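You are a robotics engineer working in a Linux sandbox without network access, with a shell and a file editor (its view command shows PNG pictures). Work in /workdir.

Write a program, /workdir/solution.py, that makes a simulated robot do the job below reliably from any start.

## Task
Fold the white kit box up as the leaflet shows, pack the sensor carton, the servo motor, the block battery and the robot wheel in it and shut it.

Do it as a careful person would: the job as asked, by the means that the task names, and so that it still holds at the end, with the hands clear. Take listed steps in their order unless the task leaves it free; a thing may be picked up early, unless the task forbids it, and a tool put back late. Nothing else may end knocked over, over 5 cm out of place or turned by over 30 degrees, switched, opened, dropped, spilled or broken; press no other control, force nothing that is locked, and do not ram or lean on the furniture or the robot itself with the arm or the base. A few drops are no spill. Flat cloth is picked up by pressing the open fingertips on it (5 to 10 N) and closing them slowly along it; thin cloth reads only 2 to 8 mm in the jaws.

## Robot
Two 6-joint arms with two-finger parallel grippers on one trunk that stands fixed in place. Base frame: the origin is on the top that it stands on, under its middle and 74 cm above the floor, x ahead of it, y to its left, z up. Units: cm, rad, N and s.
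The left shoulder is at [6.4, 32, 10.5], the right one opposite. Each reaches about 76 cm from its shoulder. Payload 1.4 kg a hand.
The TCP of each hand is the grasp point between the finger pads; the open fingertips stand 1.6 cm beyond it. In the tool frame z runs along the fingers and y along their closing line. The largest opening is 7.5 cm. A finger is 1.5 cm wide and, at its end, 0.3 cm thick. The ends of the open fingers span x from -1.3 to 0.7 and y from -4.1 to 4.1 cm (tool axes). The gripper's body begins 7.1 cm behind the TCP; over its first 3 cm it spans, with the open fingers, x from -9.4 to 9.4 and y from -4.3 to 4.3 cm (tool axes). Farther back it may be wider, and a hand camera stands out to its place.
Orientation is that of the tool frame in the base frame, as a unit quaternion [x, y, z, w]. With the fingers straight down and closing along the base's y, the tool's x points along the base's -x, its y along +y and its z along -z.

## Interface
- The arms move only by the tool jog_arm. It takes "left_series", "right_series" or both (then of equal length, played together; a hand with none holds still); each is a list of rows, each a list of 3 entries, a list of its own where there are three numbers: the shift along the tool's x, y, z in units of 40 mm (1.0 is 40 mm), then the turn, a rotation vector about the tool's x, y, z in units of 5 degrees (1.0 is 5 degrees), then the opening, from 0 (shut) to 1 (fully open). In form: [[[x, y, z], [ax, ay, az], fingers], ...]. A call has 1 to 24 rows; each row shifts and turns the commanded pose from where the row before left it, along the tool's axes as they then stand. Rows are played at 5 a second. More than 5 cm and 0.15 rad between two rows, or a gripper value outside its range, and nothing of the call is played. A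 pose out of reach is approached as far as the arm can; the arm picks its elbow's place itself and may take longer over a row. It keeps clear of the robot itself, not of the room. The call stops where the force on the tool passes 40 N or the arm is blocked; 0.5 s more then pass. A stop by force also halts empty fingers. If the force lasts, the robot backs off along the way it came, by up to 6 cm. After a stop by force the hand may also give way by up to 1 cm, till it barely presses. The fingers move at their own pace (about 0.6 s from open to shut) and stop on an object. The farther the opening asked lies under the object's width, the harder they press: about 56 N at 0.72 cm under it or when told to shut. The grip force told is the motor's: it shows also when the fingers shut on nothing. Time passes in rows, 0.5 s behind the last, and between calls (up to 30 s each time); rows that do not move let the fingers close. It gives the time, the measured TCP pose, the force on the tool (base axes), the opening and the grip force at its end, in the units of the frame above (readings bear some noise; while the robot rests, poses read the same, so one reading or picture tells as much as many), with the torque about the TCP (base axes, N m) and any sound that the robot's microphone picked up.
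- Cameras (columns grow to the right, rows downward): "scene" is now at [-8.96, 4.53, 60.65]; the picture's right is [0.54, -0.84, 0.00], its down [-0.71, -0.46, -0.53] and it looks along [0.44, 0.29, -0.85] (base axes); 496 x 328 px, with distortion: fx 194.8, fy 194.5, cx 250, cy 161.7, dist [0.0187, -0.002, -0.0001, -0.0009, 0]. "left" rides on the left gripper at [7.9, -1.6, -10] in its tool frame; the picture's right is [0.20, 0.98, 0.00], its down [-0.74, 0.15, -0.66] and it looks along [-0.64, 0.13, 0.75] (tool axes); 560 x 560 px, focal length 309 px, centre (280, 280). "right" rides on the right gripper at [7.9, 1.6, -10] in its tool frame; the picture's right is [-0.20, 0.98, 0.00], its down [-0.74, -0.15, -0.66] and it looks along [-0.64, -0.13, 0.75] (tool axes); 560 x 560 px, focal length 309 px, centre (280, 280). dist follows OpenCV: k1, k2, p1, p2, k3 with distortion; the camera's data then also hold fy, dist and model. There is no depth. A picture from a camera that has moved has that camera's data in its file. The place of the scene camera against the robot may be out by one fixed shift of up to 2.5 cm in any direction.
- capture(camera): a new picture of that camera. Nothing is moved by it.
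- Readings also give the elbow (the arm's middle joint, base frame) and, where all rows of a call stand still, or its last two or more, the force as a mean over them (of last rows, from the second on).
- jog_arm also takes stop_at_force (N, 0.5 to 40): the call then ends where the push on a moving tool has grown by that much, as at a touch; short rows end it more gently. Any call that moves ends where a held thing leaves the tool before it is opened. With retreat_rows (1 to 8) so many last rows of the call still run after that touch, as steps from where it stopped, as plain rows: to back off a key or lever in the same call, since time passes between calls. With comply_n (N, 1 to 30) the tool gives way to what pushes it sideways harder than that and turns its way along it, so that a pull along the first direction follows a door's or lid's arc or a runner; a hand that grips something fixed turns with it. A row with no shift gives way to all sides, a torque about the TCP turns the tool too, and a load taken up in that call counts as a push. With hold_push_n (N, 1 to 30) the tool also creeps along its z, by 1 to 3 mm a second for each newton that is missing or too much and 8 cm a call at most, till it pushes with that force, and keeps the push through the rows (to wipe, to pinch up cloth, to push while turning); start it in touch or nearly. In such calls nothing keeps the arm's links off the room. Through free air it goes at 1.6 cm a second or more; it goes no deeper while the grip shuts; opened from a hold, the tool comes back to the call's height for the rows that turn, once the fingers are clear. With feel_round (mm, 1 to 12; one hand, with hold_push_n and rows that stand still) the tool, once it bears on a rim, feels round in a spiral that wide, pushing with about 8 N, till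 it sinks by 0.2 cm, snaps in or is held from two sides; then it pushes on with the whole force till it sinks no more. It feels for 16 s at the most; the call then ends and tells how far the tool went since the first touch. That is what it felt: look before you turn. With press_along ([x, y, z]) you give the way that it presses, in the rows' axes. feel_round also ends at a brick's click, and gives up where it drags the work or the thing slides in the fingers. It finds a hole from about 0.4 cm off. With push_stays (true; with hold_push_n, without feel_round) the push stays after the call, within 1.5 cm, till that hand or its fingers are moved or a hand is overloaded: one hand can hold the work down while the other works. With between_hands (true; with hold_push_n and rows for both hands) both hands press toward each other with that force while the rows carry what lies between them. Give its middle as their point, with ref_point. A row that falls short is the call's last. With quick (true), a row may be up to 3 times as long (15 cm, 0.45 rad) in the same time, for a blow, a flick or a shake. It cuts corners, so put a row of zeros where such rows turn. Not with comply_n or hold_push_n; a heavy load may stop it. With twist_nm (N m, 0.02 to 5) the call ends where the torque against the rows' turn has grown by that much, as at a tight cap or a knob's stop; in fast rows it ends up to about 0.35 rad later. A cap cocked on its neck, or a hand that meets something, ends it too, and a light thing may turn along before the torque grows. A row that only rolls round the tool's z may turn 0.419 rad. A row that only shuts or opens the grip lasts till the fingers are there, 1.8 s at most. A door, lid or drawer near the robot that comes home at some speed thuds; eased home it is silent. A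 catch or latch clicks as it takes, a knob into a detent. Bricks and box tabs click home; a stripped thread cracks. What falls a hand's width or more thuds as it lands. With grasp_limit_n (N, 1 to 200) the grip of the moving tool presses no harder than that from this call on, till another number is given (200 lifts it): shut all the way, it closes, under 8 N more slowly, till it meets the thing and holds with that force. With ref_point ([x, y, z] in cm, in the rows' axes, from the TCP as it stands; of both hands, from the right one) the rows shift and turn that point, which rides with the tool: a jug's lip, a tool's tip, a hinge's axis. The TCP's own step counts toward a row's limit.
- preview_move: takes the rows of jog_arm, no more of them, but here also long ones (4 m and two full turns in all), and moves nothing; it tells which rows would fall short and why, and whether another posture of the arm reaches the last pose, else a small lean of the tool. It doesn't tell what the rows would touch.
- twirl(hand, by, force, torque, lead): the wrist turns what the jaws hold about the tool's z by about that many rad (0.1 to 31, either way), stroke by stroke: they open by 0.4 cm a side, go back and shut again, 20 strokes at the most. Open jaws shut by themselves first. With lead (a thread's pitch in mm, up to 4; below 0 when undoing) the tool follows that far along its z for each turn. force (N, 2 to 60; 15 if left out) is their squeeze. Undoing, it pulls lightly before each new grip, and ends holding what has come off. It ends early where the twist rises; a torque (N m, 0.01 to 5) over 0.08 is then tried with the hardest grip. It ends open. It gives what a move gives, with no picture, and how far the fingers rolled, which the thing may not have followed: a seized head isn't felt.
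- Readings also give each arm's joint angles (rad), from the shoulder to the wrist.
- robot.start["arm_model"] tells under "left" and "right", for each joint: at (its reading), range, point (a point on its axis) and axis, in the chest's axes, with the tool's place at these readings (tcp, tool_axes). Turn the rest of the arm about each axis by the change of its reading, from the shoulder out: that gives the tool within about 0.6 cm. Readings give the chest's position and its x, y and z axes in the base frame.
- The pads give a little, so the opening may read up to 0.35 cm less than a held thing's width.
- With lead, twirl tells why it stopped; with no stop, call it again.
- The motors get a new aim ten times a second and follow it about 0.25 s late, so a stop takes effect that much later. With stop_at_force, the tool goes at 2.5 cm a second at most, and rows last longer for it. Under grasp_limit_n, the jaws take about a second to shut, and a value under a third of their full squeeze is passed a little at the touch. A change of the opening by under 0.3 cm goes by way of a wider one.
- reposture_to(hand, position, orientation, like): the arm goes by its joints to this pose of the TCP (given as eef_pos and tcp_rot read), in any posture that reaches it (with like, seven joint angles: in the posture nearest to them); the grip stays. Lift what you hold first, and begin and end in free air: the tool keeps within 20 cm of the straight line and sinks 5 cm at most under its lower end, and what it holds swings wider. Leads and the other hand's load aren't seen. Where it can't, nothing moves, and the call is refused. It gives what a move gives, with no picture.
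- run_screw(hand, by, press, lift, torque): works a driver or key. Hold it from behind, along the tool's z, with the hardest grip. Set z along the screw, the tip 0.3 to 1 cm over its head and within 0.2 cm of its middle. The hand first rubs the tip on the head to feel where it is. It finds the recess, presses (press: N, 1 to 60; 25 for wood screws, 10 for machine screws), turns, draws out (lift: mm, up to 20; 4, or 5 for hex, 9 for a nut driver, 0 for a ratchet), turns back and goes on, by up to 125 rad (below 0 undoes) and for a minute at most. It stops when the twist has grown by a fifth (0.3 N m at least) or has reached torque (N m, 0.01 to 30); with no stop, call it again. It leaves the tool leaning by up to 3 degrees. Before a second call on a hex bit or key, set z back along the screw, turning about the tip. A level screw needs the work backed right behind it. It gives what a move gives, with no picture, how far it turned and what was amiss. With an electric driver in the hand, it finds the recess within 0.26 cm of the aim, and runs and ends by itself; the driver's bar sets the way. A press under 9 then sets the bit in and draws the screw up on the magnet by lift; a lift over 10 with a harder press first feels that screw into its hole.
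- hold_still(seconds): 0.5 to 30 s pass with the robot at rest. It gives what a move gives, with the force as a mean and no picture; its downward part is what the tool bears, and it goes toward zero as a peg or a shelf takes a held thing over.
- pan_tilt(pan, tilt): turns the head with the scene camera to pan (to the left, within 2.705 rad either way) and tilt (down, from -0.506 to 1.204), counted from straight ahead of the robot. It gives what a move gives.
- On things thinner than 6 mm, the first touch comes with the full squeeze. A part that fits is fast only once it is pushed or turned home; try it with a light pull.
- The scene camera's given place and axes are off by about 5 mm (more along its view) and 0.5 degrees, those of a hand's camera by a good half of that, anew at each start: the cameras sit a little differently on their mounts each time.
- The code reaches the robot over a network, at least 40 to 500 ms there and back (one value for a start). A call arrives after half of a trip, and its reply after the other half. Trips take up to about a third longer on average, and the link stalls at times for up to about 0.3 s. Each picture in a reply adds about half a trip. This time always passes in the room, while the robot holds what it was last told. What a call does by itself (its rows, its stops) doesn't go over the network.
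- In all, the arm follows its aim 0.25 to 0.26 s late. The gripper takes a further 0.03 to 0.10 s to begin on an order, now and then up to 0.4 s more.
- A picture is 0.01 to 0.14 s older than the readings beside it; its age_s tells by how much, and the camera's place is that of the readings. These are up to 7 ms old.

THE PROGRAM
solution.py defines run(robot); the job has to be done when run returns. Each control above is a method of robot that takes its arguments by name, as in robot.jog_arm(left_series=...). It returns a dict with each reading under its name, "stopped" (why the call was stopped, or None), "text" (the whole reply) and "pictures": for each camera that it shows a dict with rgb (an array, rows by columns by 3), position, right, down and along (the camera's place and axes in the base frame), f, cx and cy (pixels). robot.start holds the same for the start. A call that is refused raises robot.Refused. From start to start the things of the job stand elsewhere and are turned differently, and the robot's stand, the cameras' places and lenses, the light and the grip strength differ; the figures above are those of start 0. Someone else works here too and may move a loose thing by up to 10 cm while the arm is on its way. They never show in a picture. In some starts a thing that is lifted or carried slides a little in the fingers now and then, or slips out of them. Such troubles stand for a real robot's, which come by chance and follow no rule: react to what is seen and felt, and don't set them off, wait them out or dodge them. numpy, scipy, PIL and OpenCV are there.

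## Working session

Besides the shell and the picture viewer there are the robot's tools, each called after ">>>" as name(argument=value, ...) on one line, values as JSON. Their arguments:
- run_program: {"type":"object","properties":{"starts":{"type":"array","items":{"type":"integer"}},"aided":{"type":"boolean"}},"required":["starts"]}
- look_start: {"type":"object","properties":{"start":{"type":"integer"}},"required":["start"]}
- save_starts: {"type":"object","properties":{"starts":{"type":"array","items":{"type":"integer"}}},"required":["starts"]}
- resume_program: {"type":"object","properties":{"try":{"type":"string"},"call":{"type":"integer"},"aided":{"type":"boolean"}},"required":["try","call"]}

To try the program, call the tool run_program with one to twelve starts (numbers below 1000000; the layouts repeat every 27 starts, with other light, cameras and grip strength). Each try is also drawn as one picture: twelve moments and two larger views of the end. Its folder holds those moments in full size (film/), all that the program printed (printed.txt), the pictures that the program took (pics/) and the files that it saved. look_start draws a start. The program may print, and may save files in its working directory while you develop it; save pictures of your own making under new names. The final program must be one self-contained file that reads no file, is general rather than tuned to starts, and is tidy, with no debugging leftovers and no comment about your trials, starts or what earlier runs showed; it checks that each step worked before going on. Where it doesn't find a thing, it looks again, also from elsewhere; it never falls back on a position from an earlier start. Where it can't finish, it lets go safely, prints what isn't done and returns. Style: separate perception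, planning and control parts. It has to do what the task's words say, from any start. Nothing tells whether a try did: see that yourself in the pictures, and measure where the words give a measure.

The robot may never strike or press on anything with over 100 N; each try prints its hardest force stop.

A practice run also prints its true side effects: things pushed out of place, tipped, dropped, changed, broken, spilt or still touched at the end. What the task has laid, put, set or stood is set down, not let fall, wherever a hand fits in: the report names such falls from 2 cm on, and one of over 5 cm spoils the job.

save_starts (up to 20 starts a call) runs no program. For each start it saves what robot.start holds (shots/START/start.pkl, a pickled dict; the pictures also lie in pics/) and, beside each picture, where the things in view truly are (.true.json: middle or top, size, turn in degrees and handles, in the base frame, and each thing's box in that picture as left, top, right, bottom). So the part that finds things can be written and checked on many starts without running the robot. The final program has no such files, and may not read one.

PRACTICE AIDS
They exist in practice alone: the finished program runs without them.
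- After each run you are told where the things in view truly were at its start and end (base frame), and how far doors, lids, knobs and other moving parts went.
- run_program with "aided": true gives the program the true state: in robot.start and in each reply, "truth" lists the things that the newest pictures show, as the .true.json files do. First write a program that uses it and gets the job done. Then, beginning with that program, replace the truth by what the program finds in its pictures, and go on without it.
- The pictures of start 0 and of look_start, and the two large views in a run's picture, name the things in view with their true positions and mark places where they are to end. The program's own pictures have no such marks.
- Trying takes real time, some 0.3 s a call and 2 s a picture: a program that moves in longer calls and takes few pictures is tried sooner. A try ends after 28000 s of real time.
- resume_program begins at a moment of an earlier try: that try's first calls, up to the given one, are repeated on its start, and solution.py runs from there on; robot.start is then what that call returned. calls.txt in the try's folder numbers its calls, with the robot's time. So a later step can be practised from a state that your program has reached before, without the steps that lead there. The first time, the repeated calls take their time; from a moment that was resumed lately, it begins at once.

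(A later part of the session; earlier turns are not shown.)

>>> resume_program(try="008_start20", call=18, aided=true)

```text
start 20: the program ran to its end; ended at 53 s after 15 calls; force stops 0; side effects: kit box is still touched; picture: runs/011_start20/film.png
truly, at the start (base frame, cm): white kit box middle [27.1, 13.8, 0.2], turned 90.0 degrees; sensor carton middle [15.9, 43.0, 1.3], turned -154.0 degrees; white kit box inside top [26.9, 13.8, 0.3], turned 90.0 degrees; servo motor middle [12.6, 51.1, 1.4], turned -163.0 degrees; block battery middle [20.7, 54.5, 1.3], turned -152.0 degrees; robot wheel middle [24.0, 46.5, 1.3], turned -158.0 degrees; kit tray middle [18.3, 48.7, 0.6], turned -158.0 degrees; white kit box left front ear middle [36.3, 3.2, 0.2], turned to -0.0 degrees (shut 90.0, open 0.0); white kit box left side middle [27.0, 3.3, 0.2], turned to -0.0 degrees (shut 90.0, open 0.0); white kit box left back ear middle [18.1, 3.3, 0.2], turned to 0.0 degrees (shut 90.0, open 0.0); white kit box right lid wing middle [9.3, 23.3, 0.2], turned to 0.0 degrees (shut 90.0, open 0.0); white kit box wall top middle [38.8, 13.7, 0.2], turned to -0.0 degrees (shut 90.0, open 0.0); white kit box inner wall middle [41.4, 13.7, 0.2], turned to -0.0 degrees (shut 90.0, open 0.0)
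truly, at the end (base frame, cm): white kit box middle [27.1, 13.9, 0.2], turned 90.0 degrees; white kit box inside top [27.0, 13.9, 0.3], turned 90.0 degrees; servo motor middle [12.6, 51.1, 1.4], turned -163.0 degrees; robot wheel middle [24.0, 46.5, 1.3], turned -158.0 degrees; white kit box left side middle [27.1, 5.3, 2.5], turned to 79.0 degrees (shut 90.0, open 0.0); white kit box right side middle [27.1, 24.4, 0.2], turned to 0.1 degrees (shut 90.0, open 0.0); white kit box left front ear middle [36.3, 4.8, 2.4], turned to -9.3 degrees (shut 90.0, open 0.0); white kit box left back ear middle [18.2, 4.9, 2.4], turned to -9.4 degrees (shut 90.0, open 0.0); white kit box back wall middle [18.1, 13.9, 0.2], turned to 0.1 degrees (shut 90.0, open 0.0); white kit box front wall middle [36.2, 13.9, 0.2], turned to 0.0 degrees (shut 90.0, open 0.0); white kit box right back ear middle [18.2, 24.4, 0.2], turned to 0.1 degrees (shut 90.0, open 0.0); white kit box right front ear middle [36.4, 24.4, 0.2], turned to 0.0 degrees (shut 90.0, open 0.0); white kit box wall top middle [38.8, 13.9, 0.2], turned to -0.0 degrees (shut 90.0, open 0.0); white kit box inner wall middle [41.5, 13.9, 0.2], turned to -0.0 degrees (shut 90.0, open 0.0); white kit box lid middle [9.6, 13.9, 0.2], turned to -0.1 degrees (shut 90.0, open 0.0); white kit box right lid wing middle [9.3, 23.3, 0.2], turned to -0.0 degrees (shut 90.0, open 0.0)
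truly, parts that move: white kit box left front ear turns from 90 (shut) to 0 (open) degrees: -0 at the start, -20.5 to -0 on the way, -9.3 at the end; white kit box left side turns from 90 (shut) to 0 (open) degrees: -0 at the start, -0 to 144.9 on the way, 79 at the end; white kit box left back ear turns from 90 (shut) to 0 (open) degrees: 0 at the start, -20.5 to 0.1 on the way, -9.4 at the end; white kit box right lid wing turns from 90 (shut) to 0 (open) degrees: 0 at the start, 0 to 0 on the way, -0 at the end; white kit box wall top turns from 90 (shut) to 0 (open) degrees: -0 at the start, -0 to -0 on the way, -0 at the end; white kit box inner wall turns from 90 (shut) to 0 (open) degrees: -0 at the start, -0 to -0 on the way, -0 at the end; white kit box right side turns from 90 (shut) to 0 (open) degrees: 0.1 at the start, 0.1 to 0.1 on the way, 0.1 at the end; white kit box back wall turns from 90 (shut) to 0 (open) degrees: 0.1 at the start, 0.1 to 0.1 on the way, 0.1 at the end
................................................................................................................................................................................................................................................................................................................................................................................................................................................................................................................................................................................................................................................................................................................................................................................................................................................................................................................................................................................................................................................................................................................................................................................................................................................................................................................................................................................................................................................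...................................................................................................................................................................................................................................................................................................................................................................................................................................................................................................................................................................................................................................................................................................................................................................................................................................................................................................................................................................................................................................................................................................................................................
```

```bash
cd /workdir; N=2 C=3 S=1 ./last.sh
```

```text
runs/011_start20
19:19:14
 r t 25.4 tip [26.75  2.08  1.04] cmd [27.14  3.21  1.42] F [-3.2, -10.1, 2.9] w 0.0 box [27.1, 13.9, 0.2] 90.0 t0 | ls=12
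50 r t 26.8 tip [26.82  3.38  3.02] cmd [27.4   5.32  5.56] F [-1.5, -7.3, -1.6] w 0.0 box [27.1, 13.9, 0.2] 90.0 t0 | ls=42
90 r t 28.2 tip [26.84  5.1   3.39] cmd [27.23  7.14  5.46] F [-1.4, -8.0, -1.4] w 0.0 box [27.1, 13.9, 0.2] 90.0 t0 | ls=67
rel r t 29.7 tip [26.93  2.28  1.93] cmd [26.88  2.15  2.08] F [2.6, 1.2, -0.8] w 0.0 box [27.1, 13.9, 0.2] 90.0 t0 | ls=31
120 r t 31.8 tip [26.8   7.35  3.78] cmd [27.01  8.19  3.76] F [-2.4, -7.7, 1.8] w 0.0 box [27.1, 13.9, 0.2] 90.0 t0 | ls=115
rel r t 33.8 tip [26.78  2.63  2.59] cmd [26.88  2.61  2.83] F [1.9, 1.9, -0.1] w 0.0 box [27.1, 13.9, 0.2] 90.0 t0 | ls=58
150 r t 36.1 tip [27.04  8.93  3.68] cmd [26.71  8.58  1.18] F [-1.8, -5.1, 7.3] w 0.0 box [27.1, 13.9, 0.1] 90.0 t0 | lbe=-5 lfe=-5 ls=138
rel r t 38.7 tip [26.92  3.35  3.05] cmd [26.89  3.24  3.48] F [2.1, 2.3, -0.2] w 0.0 box [27.1, 13.9, 0.2] 90.0 t0 | lbe=-1 lfe=-1 ls=72
180 r t 41.3 tip [26.92  9.06  3.07] cmd [26.41  8.25 -1.51] F [-2.1, -12.7, 15.0] w 0.0 box [27.1, 13.9, 0.1] 90.0 t0 | lbe=-20 lfe=-20 ls=145
rel r t 43.7 tip [27.19  4.36  3.69] cmd [26.9   3.99  4.02] F [0.9, 1.1, -0.2] w 0.0 box [27.1, 13.9, 0.2] 90.0 t0 | lbe=-9 lfe=-9 ls=79
wait r t 52.5 tip [27.18  4.31  3.7 ] cmd [26.9   3.99  4.02] F [1.1, 2.2, -0.8] w 0.0 box [27.1, 13.9, 0.2] 90.0 t0 | lbe=-9 lfe=-9 ls=79
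```

```bash
cd /workdir; cat > exp/e6.py <<'E'
def main(c):
    o,B=boxframe(c); rng=np.random.default_rng(int(o[0]*10))
    home={h:c.cmd[h] for h in HANDS}
    for h in HANDS:
        C,cp=cam_axes(h); n=0; qs=[]
        while len(qs)<9:
            q=rng.uniform([-1.4,-0.5,0.9,-0.3,0.7,-1.7],[1.5,0.9,2.4,1.45,2.45,1.7]); p,R=fk(h,q)
            if p[2]<(7 if len(qs)<6 else 16) or p[2]>(12 if len(qs)<6 else 24) or R[2,2]>-0.6 or p[0]>34 or p[0]<14 or abs(p[1])>26: continue
            if (p+R@cp)[0]<12: continue
            t=(R@C).T@(o+B@[(-5 if len(qs)>5 else 0),0,0]-(p+R@cp))
            if t[2]<5 or abs(t[0]/t[2])>0.25 or not -0.55<t[1]/t[2]<-0.25: continue
            if p[1]*SIDE[h]<-8: continue
            qs.append(q)
        for q in qs:
            p,R=fk(h,q); c.jmove(h,p,R,1); c.cap(h)
        c.jmove(h,*home[h])
    c.cap('scene')
E
./mk.sh exp/e6.py
```

```text
(no output)
```

>>> run_program(starts=[20,6,12], aided=true)

```text
start 20: the program ran to its end; ended at 81 s after 39 calls; force stops 0; side effects: none; picture: runs/012_start20/film.png
truly, at the start (base frame, cm): white kit box middle [27.1, 13.8, 0.2], turned 90.0 degrees; sensor carton middle [15.9, 43.0, 1.3], turned -154.0 degrees; white kit box inside top [26.9, 13.8, 0.3], turned 90.0 degrees; servo motor middle [12.6, 51.1, 1.4], turned -163.0 degrees; block battery middle [20.7, 54.5, 1.3], turned -152.0 degrees; robot wheel middle [24.0, 46.5, 1.3], turned -158.0 degrees; kit tray middle [18.3, 48.7, 0.6], turned -158.0 degrees; white kit box left front ear middle [36.3, 3.2, 0.2], turned to -0.0 degrees (shut 90.0, open 0.0); white kit box left side middle [27.0, 3.3, 0.2], turned to -0.0 degrees (shut 90.0, open 0.0); white kit box left back ear middle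 [18.1, 3.3, 0.2], turned to 0.0 degrees (shut 90.0, open 0.0); white kit box right lid wing middle [9.3, 23.3, 0.2], turned to 0.0 degrees (shut 90.0, open 0.0); white kit box wall top middle [38.8, 13.7, 0.2], turned to -0.0 degrees (shut 90.0, open 0.0); white kit box inner wall middle [41.4, 13.7, 0.2], turned to -0.0 degrees (shut 90.0, open 0.0)
truly, at the end (base frame, cm): white kit box middle [27.1, 13.8, 0.2], turned 90.0 degrees; sensor carton middle [15.9, 43.0, 1.3], turned -154.0 degrees; white kit box inside top [26.9, 13.8, 0.3], turned 90.0 degrees; block battery middle [20.7, 54.5, 1.3], turned -152.0 degrees; robot wheel middle [24.0, 46.5, 1.3], turned -158.0 degrees; kit tray middle [18.3, 48.7, 0.6], turned -158.0 degrees; white kit box left front ear middle [36.3, 3.2, 0.2], turned to -0.0 degrees (shut 90.0, open 0.0); white kit box left side middle [27.0, 3.3, 0.2], turned to -0.0 degrees (shut 90.0, open 0.0); white kit box left back ear middle [18.1, 3.3, 0.2], turned to 0.0 degrees (shut 90.0, open 0.0); white kit box right lid wing middle [9.3, 23.3, 0.2], turned to 0.0 degrees (shut 90.0, open 0.0); white kit box wall top middle [38.8, 13.7, 0.2], turned to -0.0 degrees (shut 90.0, open 0.0); white kit box inner wall middle [41.4, 13.7, 0.2], turned to -0.0 degrees (shut 90.0, open 0.0); white kit box front wall middle [36.1, 13.7, 0.2], turned to -0.0 degrees (shut 90.0, open 0.0); white kit box right back ear middle [18.2, 24.3, 0.2], turned to 0.0 degrees (shut 90.0, open 0.0)
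truly, parts that move: white kit box left front ear turns from 90 (shut) to 0 (open) degrees: -0 at the start, -0 to -0 on the way, -0 at the end; white kit box left side turns from 90 (shut) to 0 (open) degrees: -0 at the start, -0 to -0 on the way, -0 at the end; white kit box left back ear turns from 90 (shut) to 0 (open) degrees: 0 at the start, 0 to 0 on the way, 0 at the end; white kit box right lid wing turns from 90 (shut) to 0 (open) degrees: 0 at the start, 0 to 0 on the way, 0 at the end; white kit box wall top turns from 90 (shut) to 0 (open) degrees: -0 at the start, -0 to -0 on the way, -0 at the end; white kit box inner wall turns from 90 (shut) to 0 (open) degrees: -0 at the start, -0 to -0 on the way, -0 at the end; white kit box right side turns from 90 (shut) to 0 (open) degrees: -0 at the start, -0 to -0 on the way, -0 at the end; white kit box right back ear turns from 90 (shut) to 0 (open) degrees: 0 at the start, 0 to 0 on the way, 0 at the end
.........................................................................................................................................................................................................................................................................................................................................................................................................................................................................................................................................................................................................................................................................................................................................................................................................................................................................................................................................................................................................................................................................................................................................................................................................................................................................................................................................................................................................................................................................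..........................................................................................................................................................................................................................................................................................................................................................................................................................................................................................................................................................................................................................................................................................................................................................................................................................................................................................................................................................................................................................................................................................................................

start 6: the program ran to its end; ended at 72 s after 39 calls; force stops 0; side effects: none; picture: runs/012_start6/film.png
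truly, at the start (base frame, cm): white kit box middle [25.6, -11.7, 0.2], turned 101.0 degrees; sensor carton middle [29.9, 18.9, 1.3], turned -109.0 degrees; white kit box inside top [25.5, -11.7, 0.3], turned 101.0 degrees; servo motor middle [21.8, 22.3, 1.4], turned -118.0 degrees; block battery middle [25.2, 30.4, 1.3], turned -107.0 degrees; robot wheel middle [33.1, 27.1, 1.3], turned -113.0 degrees; white kit box left front ear middle [36.8, -20.2, 0.2], turned to -0.0 degrees (shut 90.0, open 0.0); kit tray middle [27.5, 24.6, 0.6], turned -113.0 degrees; white kit box left side middle [27.7, -22.0, 0.2], turned to -0.0 degrees (shut 90.0, open 0.0); white kit box front wall middle [34.5, -9.9, 0.2], turned to -0.0 degrees (shut 90.0, open 0.0); white kit box wall top middle [37.1, -9.4, 0.2], turned to -0.0 degrees (shut 90.0, open 0.0); white kit box inner wall middle [39.7, -8.9, 0.2], turned to 0.0 degrees (shut 90.0, open 0.0); white kit box left back ear middle [18.9, -23.8, 0.2], turned to 0.0 degrees (shut 90.0, open 0.0); white kit box back wall middle [16.8, -13.5, 0.2], turned to -0.0 degrees (shut 90.0, open 0.0); white kit box right front ear middle [32.6, 0.4, 0.2], turned to -0.0 degrees (shut 90.0, open 0.0); white kit box left lid wing middle [10.1, -24.5, 0.2], turned to 0.0 degrees (shut 90.0, open 0.0)
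truly, at the end (base frame, cm): white kit box middle [25.6, -11.7, 0.2], turned 101.0 degrees; sensor carton middle [29.9, 18.9, 1.3], turned -109.0 degrees; white kit box inside top [25.5, -11.7, 0.3], turned 101.0 degrees; servo motor middle [21.8, 22.3, 1.4], turned -118.0 degrees; block battery middle [25.2, 30.4, 1.3], turned -107.0 degrees; robot wheel middle [33.1, 27.1, 1.3], turned -113.0 degrees; white kit box left front ear middle [36.8, -20.2, 0.2], turned to -0.0 degrees (shut 90.0, open 0.0); kit tray middle [27.5, 24.6, 0.6], turned -113.0 degrees; white kit box left side middle [27.7, -22.0, 0.2], turned to -0.0 degrees (shut 90.0, open 0.0); white kit box front wall middle [34.5, -9.9, 0.2], turned to -0.0 degrees (shut 90.0, open 0.0); white kit box wall top middle [37.1, -9.4, 0.2], turned to -0.0 degrees (shut 90.0, open 0.0); white kit box inner wall middle [39.7, -8.9, 0.2], turned to 0.0 degrees (shut 90.0, open 0.0); white kit box left back ear middle [18.9, -23.8, 0.2], turned to 0.0 degrees (shut 90.0, open 0.0); white kit box back wall middle [16.8, -13.5, 0.2], turned to -0.0 degrees (shut 90.0, open 0.0); white kit box left lid wing middle [10.1, -24.5, 0.2], turned to 0.0 degrees (shut 90.0, open 0.0); white kit box right front ear middle [32.6, 0.4, 0.2], turned to -0.0 degrees (shut 90.0, open 0.0)
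truly, parts that move: white kit box left front ear turns from 90 (shut) to 0 (open) degrees: -0 at the start, -0 to -0 on the way, -0 at the end; white kit box left side turns from 90 (shut) to 0 (open) degrees: -0 at the start, -0 to -0 on the way, -0 at the end; white kit box front wall turns from 90 (shut) to 0 (open) degrees: -0 at the start, -0 to -0 on the way, -0 at the end; white kit box wall top turns from 90 (shut) to 0 (open) degrees: -0 at the start, -0 to -0 on the way, -0 at the end; white kit box inner wall turns from 90 (shut) to 0 (open) degrees: 0 at the start, 0 to 0 on the way, 0 at the end; white kit box left back ear turns from 90 (shut) to 0 (open) degrees: 0 at the start, 0 to 0 on the way, 0 at the end; white kit box back wall turns from 90 (shut) to 0 (open) degrees: -0 at the start, -0 to -0 on the way, -0 at the end; white kit box right front ear turns from 90 (shut) to 0 (open) degrees: -0 at the start, -0 to -0 on the way, -0 at the end
.........................................................................................................................................................................................................................................................................................................................................................................................................................................................................................................................................................................................................................................................................................................................................................................................................................................................................................................................................................................................................................................................................................................................................................................................................................................................................................................................................................................................................................................................................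..........................................................................................................................................................................................................................................................................................................................................................................................................................................................................................................................................................................................................................................................................................................................................................................................................................................................................................................................................................................................................................................................................................................................

start 12: the program ran to its end; ended at 73 s after 40 calls; force stops 0; side effects: none; picture: runs/012_start12/film.png
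truly, at the start (base frame, cm): white kit box middle [25.2, -14.5, 0.2], turned 77.0 degrees; sensor carton middle [27.2, 21.4, 1.3], turned 3.0 degrees; white kit box inside top [25.0, -14.5, 0.3], turned 77.0 degrees; servo motor middle [27.0, 12.6, 1.4], turned -6.0 degrees; block battery middle [18.2, 12.7, 1.3], turned 5.0 degrees; robot wheel middle [18.4, 21.3, 1.3], turned -1.0 degrees; white kit box left front ear middle [31.8, -26.8, 0.2], turned to -0.0 degrees (shut 90.0, open 0.0); white kit box inner wall middle [39.2, -17.7, 0.2], turned to -0.0 degrees (shut 90.0, open 0.0); white kit box wall top middle [36.6, -17.1, 0.2], turned to -0.0 degrees (shut 90.0, open 0.0); white kit box front wall middle [34.0, -16.5, 0.2], turned to -0.0 degrees (shut 90.0, open 0.0); white kit box left side middle [22.8, -24.7, 0.2], turned to -0.0 degrees (shut 90.0, open 0.0); kit tray middle [22.7, 17.0, 0.6], turned -1.0 degrees; white kit box right front ear middle [36.5, -6.3, 0.2], turned to -0.0 degrees (shut 90.0, open 0.0); white kit box left back ear middle [14.1, -22.7, 0.2], turned to 0.0 degrees (shut 90.0, open 0.0); white kit box right side middle [27.5, -4.3, 0.2], turned to -0.0 degrees (shut 90.0, open 0.0); white kit box back wall middle [16.4, -12.5, 0.2], turned to -0.0 degrees (shut 90.0, open 0.0)
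truly, at the end (base frame, cm): white kit box middle [25.2, -14.5, 0.2], turned 77.0 degrees; sensor carton middle [27.2, 21.4, 1.3], turned 3.0 degrees; white kit box inside top [25.0, -14.5, 0.3], turned 77.0 degrees; servo motor middle [27.0, 12.6, 1.4], turned -6.0 degrees; block battery middle [18.2, 12.7, 1.3], turned 5.0 degrees; robot wheel middle [18.4, 21.3, 1.3], turned -1.0 degrees; white kit box left front ear middle [31.8, -26.8, 0.2], turned to -0.0 degrees (shut 90.0, open 0.0); white kit box inner wall middle [39.2, -17.7, 0.2], turned to -0.0 degrees (shut 90.0, open 0.0); white kit box wall top middle [36.6, -17.1, 0.2], turned to -0.0 degrees (shut 90.0, open 0.0); white kit box front wall middle [34.0, -16.5, 0.2], turned to -0.0 degrees (shut 90.0, open 0.0); white kit box left side middle [22.8, -24.7, 0.2], turned to -0.0 degrees (shut 90.0, open 0.0); kit tray middle [22.7, 17.0, 0.6], turned -1.0 degrees; white kit box right front ear middle [36.5, -6.3, 0.2], turned to -0.0 degrees (shut 90.0, open 0.0); white kit box left back ear middle [14.1, -22.7, 0.2], turned to 0.0 degrees (shut 90.0, open 0.0); white kit box right side middle [27.5, -4.3, 0.2], turned to -0.0 degrees (shut 90.0, open 0.0); white kit box back wall middle [16.4, -12.5, 0.2], turned to -0.0 degrees (shut 90.0, open 0.0)
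truly, parts that move: white kit box left front ear turns from 90 (shut) to 0 (open) degrees: -0 at the start, -0 to -0 on the way, -0 at the end; white kit box inner wall turns from 90 (shut) to 0 (open) degrees: -0 at the start, -0 to -0 on the way, -0 at the end; white kit box wall top turns from 90 (shut) to 0 (open) degrees: -0 at the start, -0 to -0 on the way, -0 at the end; white kit box front wall turns from 90 (shut) to 0 (open) degrees: -0 at the start, -0 to -0 on the way, -0 at the end; white kit box left side turns from 90 (shut) to 0 (open) degrees: -0 at the start, -0 to -0 on the way, -0 at the end; white kit box right front ear turns from 90 (shut) to 0 (open) degrees: -0 at the start, -0 to -0 on the way, -0 at the end; white kit box left back ear turns from 90 (shut) to 0 (open) degrees: 0 at the start, 0 to 0 on the way, 0 at the end; white kit box right side turns from 90 (shut) to 0 (open) degrees: -0 at the start, -0 to -0 on the way, -0 at the end
....................................................................................................................................................................................................................................................................................................................................................................................................................................................................................................................................................................................................................................................................................................................................................................................................................................................................................................................................................................................................................................................................................................................................................................................................................................................................................................................................................................................................................................................................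...............................................................................................................................................................................................................................................................................................................................................................................................................................................................................................................................................................................................................................................................................................................................................................................................................................................................................................................................................................................................................................................................................................................................
```

```bash
cd /workdir; N=19 C=5 S=0.6 ./last.sh; ls -ld --time-style=full-iso runs/01[2-4]*
```

```text
runs/012_start6
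19:25:49
drwxr-xr-x 4 agent agent 4096 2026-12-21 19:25:42.427882811 +0000 runs/012_start12
drwxr-xr-x 4 agent agent 4096 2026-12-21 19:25:46.847882963 +0000 runs/012_start20
drwxr-xr-x 4 agent agent 4096 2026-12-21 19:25:37.995882658 +0000 runs/012_start6
```

View /workdir/view/a.png

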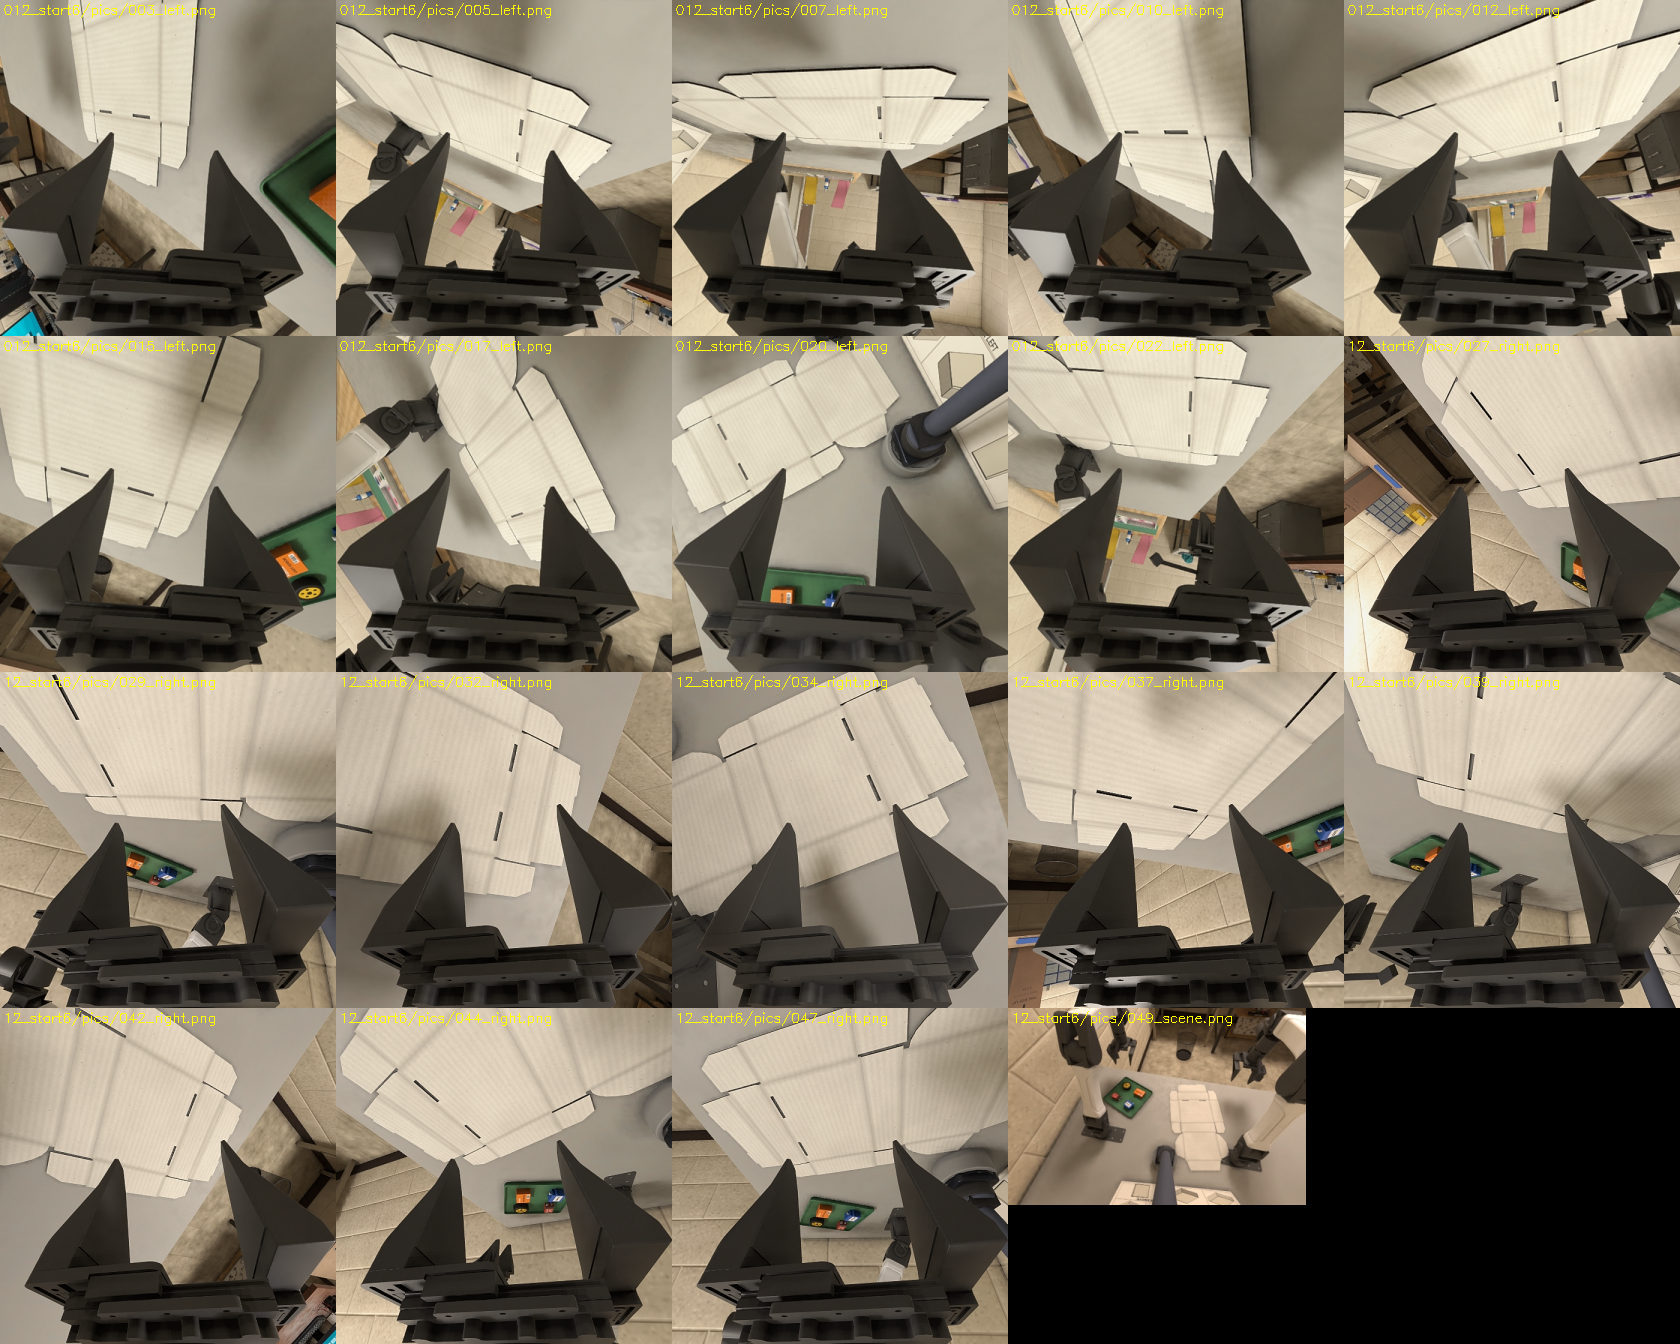

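```bash
cd /workdir; ls; ls runs; cat dev/kin.py; cat dev/ctl.py; cat mk.sh last.sh; cat tools/*.py
```

```text
__pycache__
dev
exp
last.sh
mk.sh
pics
runs
shots
solution.py
start0
tools
view
003_start11
004_start20
005_start20
006_start20
007_start20
008_start20
009_start20
010_start20
011_start20
012_start12
012_start20
012_start6
import numpy as np
from scipy.spatial.transform import Rotation as Rot

SIDE = {'left': 1, 'right': -1}
LO = np.array([-2.583, -1.536, 0.035, -1.536, 0.035, -2.059])
HI = np.array([3.019, 2.059, 3.054, 1.536, 3.107, 2.059])
UPPER, FORE, FORE_BEND, WRIST = 26.4, float(np.hypot(24.5, 6.0)), float(np.arctan2(6.0, 24.5)), 7.4
TCP_OFF = np.array([4.4, 0.0, 16.63])


def rx(a): c, s = np.cos(a), np.sin(a); return np.array([[1, 0, 0], [0, c, -s], [0, s, c]])
def ry(a): c, s = np.cos(a), np.sin(a); return np.array([[c, 0, s], [0, 1, 0], [-s, 0, c]])
def rz(a): c, s = np.cos(a), np.sin(a); return np.array([[c, -s, 0], [s, c, 0], [0, 0, 1]])
def unit(v): v = np.asarray(v, float); return v / np.linalg.norm(v)
TOOL0 = ry(np.pi / 2)


def fk(hand, q, chain=False):
    s = -SIDE[hand]
    R = rz(s * q[0]); sh = np.array([6, 30 * SIDE[hand], 10.5]) + R @ [2, 0, 0]
    R = R @ ry(q[1]); el = sh + R @ [0, 0, UPPER]
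    R = R @ ry(q[2] - np.pi / 2); j4 = el + R @ [24.5, 0, 6]
    R = R @ ry(q[3]); w = j4 + R @ [WRIST, 0, 0]
    R = R @ rz(-s * (q[4] - np.pi / 2)) @ rx(s * q[5]) @ TOOL0
    p = w + R @ TCP_OFF
    return (p, R, [sh, el, j4, w]) if chain else (p, R)


def ik(hand, p, R):
    """Joint angles and the margin (rad) to the nearest limit; below 0 the pose is out of reach."""
    s = -SIDE[hand]
    w = p - R @ TCP_OFF - [6, 30 * SIDE[hand], 10.5]
    az = np.arctan2(w[1], w[0])
    M = rz(-az) @ R @ TOOL0.T
    z = M[:, 0]
    yaw = np.arcsin(np.clip(z[1], -1, 1)); pitch = np.arctan2(-z[2], z[0])
    if pitch < -np.pi / 2: pitch += 2 * np.pi
    N = rz(-yaw) @ ry(-pitch) @ M
    roll = np.arctan2(N[2, 1], N[1, 1])
    r = np.hypot(w[0], w[1]) - 2 - WRIST * np.cos(pitch); h = w[2] + WRIST * np.sin(pitch)
    d = np.hypot(r, h)
    ce = (d * d - UPPER ** 2 - FORE ** 2) / (2 * UPPER * FORE)
    bend = np.arccos(np.clip(ce, -1, 1))
    q1 = np.arctan2(r, h) - np.arctan2(FORE * np.sin(bend), UPPER + FORE * np.cos(bend))
    q2 = bend + FORE_BEND
    q = np.array([s * az, q1, q2, pitch - q1 - q2 + np.pi / 2, np.pi / 2 - s * yaw, s * roll])
    margin = min((q - LO).min(), (HI - q).min(), (UPPER + FORE - d) / 8)
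    return q, margin


def jac(hand, q, off=np.zeros(3)):
    p0, R0 = fk(hand, q); J = np.zeros((6, 6))
    for i in range(6):
        d = np.zeros(6); d[i] = 1e-5
        p, R = fk(hand, q + d)
        J[:3, i] = (p + R @ off - p0 - R0 @ off) / 1e-5
        W = (R @ R0.T - np.eye(3)) / 1e-5
        J[3:, i] = W[2, 1], W[0, 2], W[1, 0]
    return J
import pickle, cv2
np.set_printoptions(precision=2, suppress=True, linewidth=160)
HANDS = ('left', 'right')
RESUME = None

class Rec:
    def __init__(self, robot):
        self.r = robot; self.start = robot.start; self.Refused = robot.Refused; self.log = [('start', {}, self.slim(robot.start))]
    def slim(self, r):
        r = dict(r); r['pictures'] = {c: dict(p) for c, p in r.get('pictures', {}).items()}; return r
    def __getattr__(self, n):
        def f(**k):
            out = getattr(self.r, n)(**k); self.log.append((n, k, self.slim(out))); return out
        return f
    def save(self): pickle.dump(self.log, open('log.pkl', 'wb')); pickle.dump(self.states, open('states.pkl', 'wb'))

def read_pose(r, h): return np.array(r[h + '_eef_pos']), Rot.from_quat(r[h + '_tcp_rot']).as_matrix()

def frame(z, y):
    z = unit(z); y = np.asarray(y, float); y = unit(y - z * (y @ z))
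    return np.c_[np.cross(y, z), y, z]

def cam_axes(hand):
    s = -SIDE[hand]
    return Rot.from_matrix(np.array([[-0.2*s,0.98,0],[-0.74,-0.15*s,-0.66],[-0.64,-0.13*s,0.75]]).T).as_matrix(), np.array([7.9,1.6*s,-10])

def look_pose(hand, cam, target, up, raise_deg=0):
    C, c = cam_axes(hand)
    a = unit(np.array(target, float) - cam); d = -np.array(up, float); d = unit(d - a * (d @ a))
    R = np.c_[np.cross(d, a), d, a] @ rx(-np.radians(raise_deg)) @ C.T
    return np.array(cam) - R @ c, R

class Ctl:
    def __init__(self, robot):
        self.robot = robot; self.r = robot.start
        self.cmd = {h: read_pose(self.r, h) for h in HANDS}
        self.grip = {h: float(np.clip(self.r[h + '_gripper_width'] / 7.5, 0, 1)) for h in HANDS}
        self.truth = {}
        self.note(self.r)
        if RESUME:
            st = pickle.loads(bytes.fromhex(RESUME)); self.cmd = st['cmd']; self.grip = st['grip']; self.truth = {**st['truth'], **self.truth}
        self.states = robot.states = {}
    def snap(self): self.states[len(self.robot.log) - 1] = pickle.dumps(dict(cmd=self.cmd, grip=self.grip, truth=self.truth))
    def note(self, r):
        if 'time' in r and 'left_eef_pos' in r: self.r = r
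        for t in r.get('truth', []): self.truth[t['name'].replace('white kit box ', '')] = t
        return r
    def pose(self, h): return read_pose(self.r, h)
    def rows(self, h, path):
        p, R = self.cmd[h]; out = []
        for p2, R2, g in path:
            out.append([list(map(float, R.T @ (p2 - p) / 4)), list(map(float, Rot.from_matrix(R.T @ R2).as_rotvec() / np.radians(5))), float(g)])
            p, R = p2, R2
        return out
    def play(self, paths, **kw):
        for h in paths:
            prev = (*self.cmd[h], self.grip[h]); out = []
            for e in paths[h]:
                out += self.line(h, *e, step=4.8, turn=0.145, start=prev); prev = e
            paths[h] = out
        n = max(len(v) for v in paths.values())
        paths = {h: v + [v[-1]] * (n - len(v)) for h, v in paths.items()}
        for i in range(0, n, 24):
            r = self.note(self.robot.jog_arm(**{h + '_series': self.rows(h, v[i:i + 24]) for h, v in paths.items()}, **kw))
            for h, v in paths.items():
                e = v[i:i + 24][-1]; self.cmd[h] = e[:2]; self.grip[h] = e[2]
            for k in r:
                if 'out of reach' in k or 'sound' in k: print('  !', k, r[k])
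            if r['stopped']:
                print('  STOP', r['stopped'])
                for h in paths: self.cmd[h] = self.pose(h)
            self.snap()
            if r['stopped']: break
        return r
    def line(self, h, p=None, R=None, g=None, step=3.0, turn=0.14, start=None):
        p0, R0, g0 = start or (*self.cmd[h], self.grip[h])
        p = p0 if p is None else np.array(p, float); R = R0 if R is None else R; g = g0 if g is None else g
        w = Rot.from_matrix(R0.T @ R).as_rotvec()
        n = int(max(1, np.ceil(np.linalg.norm(p - p0) / step), np.ceil(np.linalg.norm(w) / turn)))
        return [(p0 + (p - p0) * k / n, R0 @ Rot.from_rotvec(w * k / n).as_matrix(), g) for k in range(1, n + 1)]
    def move(self, h, p=None, R=None, g=None, step=3.0, turn=0.14, **kw):
        return self.play({h: self.line(h, p, R, g, step, turn)}, **kw)
    def jline(self, h, p, R, g=None):
        q0 = ik(h, *self.cmd[h])[0]; q1, m = ik(h, np.array(p, float), R)
        if m < 0: print('  unreachable', h, p, q1, m)
        g = self.grip[h] if g is None else g
        for n in range(1, 200):
            P = [fk(h, q0 + (q1 - q0) * k / n) for k in range(n + 1)]
            if all(np.linalg.norm(a[0] - b[0]) < 4 and Rot.from_matrix(a[1].T @ b[1]).magnitude() < 0.14 for a, b in zip(P, P[1:])): break
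        return [(a, b, g) for a, b in P[1:]]
    def jmove(self, h, p, R, g=None): return self.play({h: self.jline(h, p, R, g)})
    def cap(self, c): return self.note(self.robot.capture(camera=c))['pictures'][c]
    def show(self, h, tag=''):
        p, R = self.pose(h); pc, Rc = self.cmd[h]
        print(tag, h[0], 't', self.r['time'], 'p', p, 'err', p - pc, np.degrees(Rot.from_matrix(R @ Rc.T).as_rotvec()).round(1), 'F', self.r[h + '_ft_force'], 'w', self.r[h + '_gripper_width'])

def run(robot):
    rec = Rec(robot)
    try: main(Ctl(rec))
    finally:
        rec.save()
        print('.' * 2500)

TIP = np.array([0.1, 0, 1.6])
def boxframe(c):
    b = c.truth['white kit box']; R = rz(np.radians(b['yaw'] - 90))
    return np.array([*b['centre'][:2], 0.0]), R
def angs(c, names=None):
    b = c.truth['white kit box']
    cur = {t['name'].replace('white kit box ', ''): t for t in c.r.get('truth', [])}
    return 'box %s %s t%s | ' % (b['centre'], b['yaw'], b['tilt']) + ' '.join('%s=%.0f' % (''.join(w[0] for w in n.split()) + ('w' if n.endswith('wing') else ''), t['now']) for n, t in sorted(cur.items()) if 'now' in t and (abs(t['now']) > 0.5 or (names and n in names)))
def tipshow(c, h, off=TIP, tag=''):
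    p, R = c.pose(h); pc, Rc = c.cmd[h]
    print(tag, h[0], 't', c.r['time'], 'tip', p + R @ off, 'cmd', pc + Rc @ off, 'F', c.r[h + '_ft_force'], 'w', c.r[h + '_gripper_width'], angs(c))

KP = np.array([80, 80, 80, 10, 10, 10.])
def loaded(h, tip, R, off, F=(0, 0, 0)):
    """Commanded pose at which the point off of the tool, held at tip, pushes with F."""
    q, m = ik(h, np.array(tip, float) - R @ off, R)
    if m < 0: print('  unreachable', h, tip, q)
    J = jac(h, q, off)[:3] / 100
    return fk(h, q + J.T @ np.array(F, float) / KP)
def tipat(c, h, off=TIP):
    p, R = c.pose(h); return p + R @ off
#!/bin/bash
cat dev/kin.py dev/ctl.py "$@" > solution.py; python3 -m py_compile solution.py
#!/bin/bash
d=$(ls -d runs/* | tail -1); echo $d; date +%T; grep -v '^\.\.\.\.' $d/printed.txt | cut -c1-${W:-220}
rm -f view/a.png; n=$(ls $d/pics/*.png | grep -v /000_ | wc -l)
[ $n -gt 0 ] && python3 tools/mont.py view/a.png ${C:-4} ${S:-0.8} $(ls $d/pics/*.png | grep -v /000_ | tail -${N:-12})
import sys,pickle,glob
exec(open('/workdir/dev/kin.py').read()); exec(open('/workdir/dev/ctl.py').read())
def load(n): return pickle.load(open(glob.glob(f'/workdir/runs/{n:03d}_*/log.pkl')[0],'rb'))
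def qread(r,h): return np.delete(r[h+'_joint angles'],2)
def replay(L):
    cmd={h:read_pose(L[0][2],h) for h in HANDS}; out=[]
    for n,k,r in L[1:]:
        if n=='jog_arm':
            for h in HANDS:
                if h+'_series' in k:
                    p,R=cmd[h]
                    for a,b,g in k[h+'_series']:
                        p=p+R@np.array(a)*4; R=R@Rot.from_rotvec(np.radians(5)*np.array(b)).as_matrix()
                    cmd[h]=(p,R) if not r['stopped'] else read_pose(r,h)
            out.append((dict(cmd),k,r))
    return out
import sys, cv2, numpy as np
def mont(files,out,cols=3,scale=1.0,labels=None):
    ims=[cv2.imread(f) if isinstance(f,str) else f for f in files]
    ims=[cv2.resize(i,None,fx=scale,fy=scale,interpolation=cv2.INTER_CUBIC if scale>1 else cv2.INTER_AREA) for i in ims]
    h=max(i.shape[0] for i in ims); w=max(i.shape[1] for i in ims)
    rows=(len(ims)+cols-1)//cols
    M=np.zeros((rows*h,cols*w,3),np.uint8)
    for k,i in enumerate(ims):
        r,c=divmod(k,cols); M[r*h:r*h+i.shape[0],c*w:c*w+i.shape[1]]=i
        lab=labels[k] if labels else (files[k][-28:] if isinstance(files[k],str) else str(k))
        cv2.putText(M,lab,(c*w+3,r*h+14),0,0.45,(0,255,255),1)
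    cv2.imwrite(out,M)
if __name__=='__main__':
    mont(sys.argv[4:],sys.argv[1],int(sys.argv[2]),float(sys.argv[3]))
# usage: resume.py RUN CALL  -> patches solution.py with the commanded state at that call
exec(open('/workdir/tools/logs.py').read())
import os
n,call=int(sys.argv[1]),int(sys.argv[2]); d=glob.glob(f'/workdir/runs/{n:03d}_*')[0]
L=load(n); total=len(open(d+'/calls.txt').read().strip().split('\n')); k=call-(total-(len(L)-1))
if os.path.exists(d+'/states.pkl'):
    S=pickle.load(open(d+'/states.pkl','rb')); st=S[max(i for i in S if i<=k)]
else:
    cmd=replay(L[:k+1])[-1][0]; r=[x[2] for x in L[:k+1] if 'left_eef_pos' in x[2]][-1]
    st=pickle.dumps(dict(cmd=cmd,grip={h:round(r[h+'_gripper_width']/7.5) for h in HANDS},truth={}))
s=open('/workdir/solution.py').read().replace('RESUME = None','RESUME = %r'%st.hex(),1)
open('/workdir/solution.py','w').write(s); print(d,'entry',k,L[k][0],L[k][2].get('time'))
```

View /workdir/start0/pics/000_scene.png

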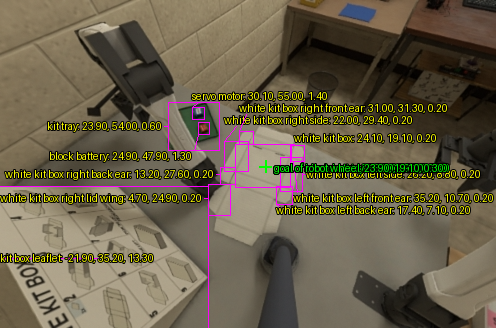

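```bash
cd /workdir; ls runs/012_start20/pics | head -50; cat exp/$(ls -t exp | head -1); python3 tools/mont.py view/a.png 4 0.8 $(ls runs/012_start20/pics/*.png | grep -v /000_ | head -12); cat runs/012_start20/printed.txt | cut -c1-300 | head -40
```

```text
000_left.json
000_left.png
000_right.json
000_right.png
000_scene.json
000_scene.png
003_left.json
003_left.png
006_left.json
006_left.png
008_left.json
008_left.png
011_left.json
011_left.png
013_left.json
013_left.png
016_left.json
016_left.png
019_left.json
019_left.png
021_left.json
021_left.png
023_left.json
023_left.png
028_right.json
028_right.png
031_right.json
031_right.png
033_right.json
033_right.png
035_right.json
035_right.png
038_right.json
038_right.png
040_right.json
040_right.png
043_right.json
043_right.png
045_right.json
045_right.png
048_right.json
048_right.png
050_scene.json
050_scene.png
def main(c):
    o,B=boxframe(c); rng=np.random.default_rng(int(o[0]*10))
    home={h:c.cmd[h] for h in HANDS}
    for h in HANDS:
        C,cp=cam_axes(h); n=0; qs=[]
        while len(qs)<9:
            q=rng.uniform([-1.4,-0.5,0.9,-0.3,0.7,-1.7],[1.5,0.9,2.4,1.45,2.45,1.7]); p,R=fk(h,q)
            if p[2]<(7 if len(qs)<6 else 16) or p[2]>(12 if len(qs)<6 else 24) or R[2,2]>-0.6 or p[0]>34 or p[0]<14 or abs(p[1])>26: continue
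            if (p+R@cp)[0]<12: continue
            t=(R@C).T@(o+B@[(-5 if len(qs)>5 else 0),0,0]-(p+R@cp))
            if t[2]<5 or abs(t[0]/t[2])>0.25 or not -0.55<t[1]/t[2]<-0.25: continue
            if p[1]*SIDE[h]<-8: continue
            qs.append(q)
        for q in qs:
            p,R=fk(h,q); c.jmove(h,p,R,1); c.cap(h)
        c.jmove(h,*home[h])
    c.cap('scene')
............................................................................................................................................................................................................................................................................................................
```

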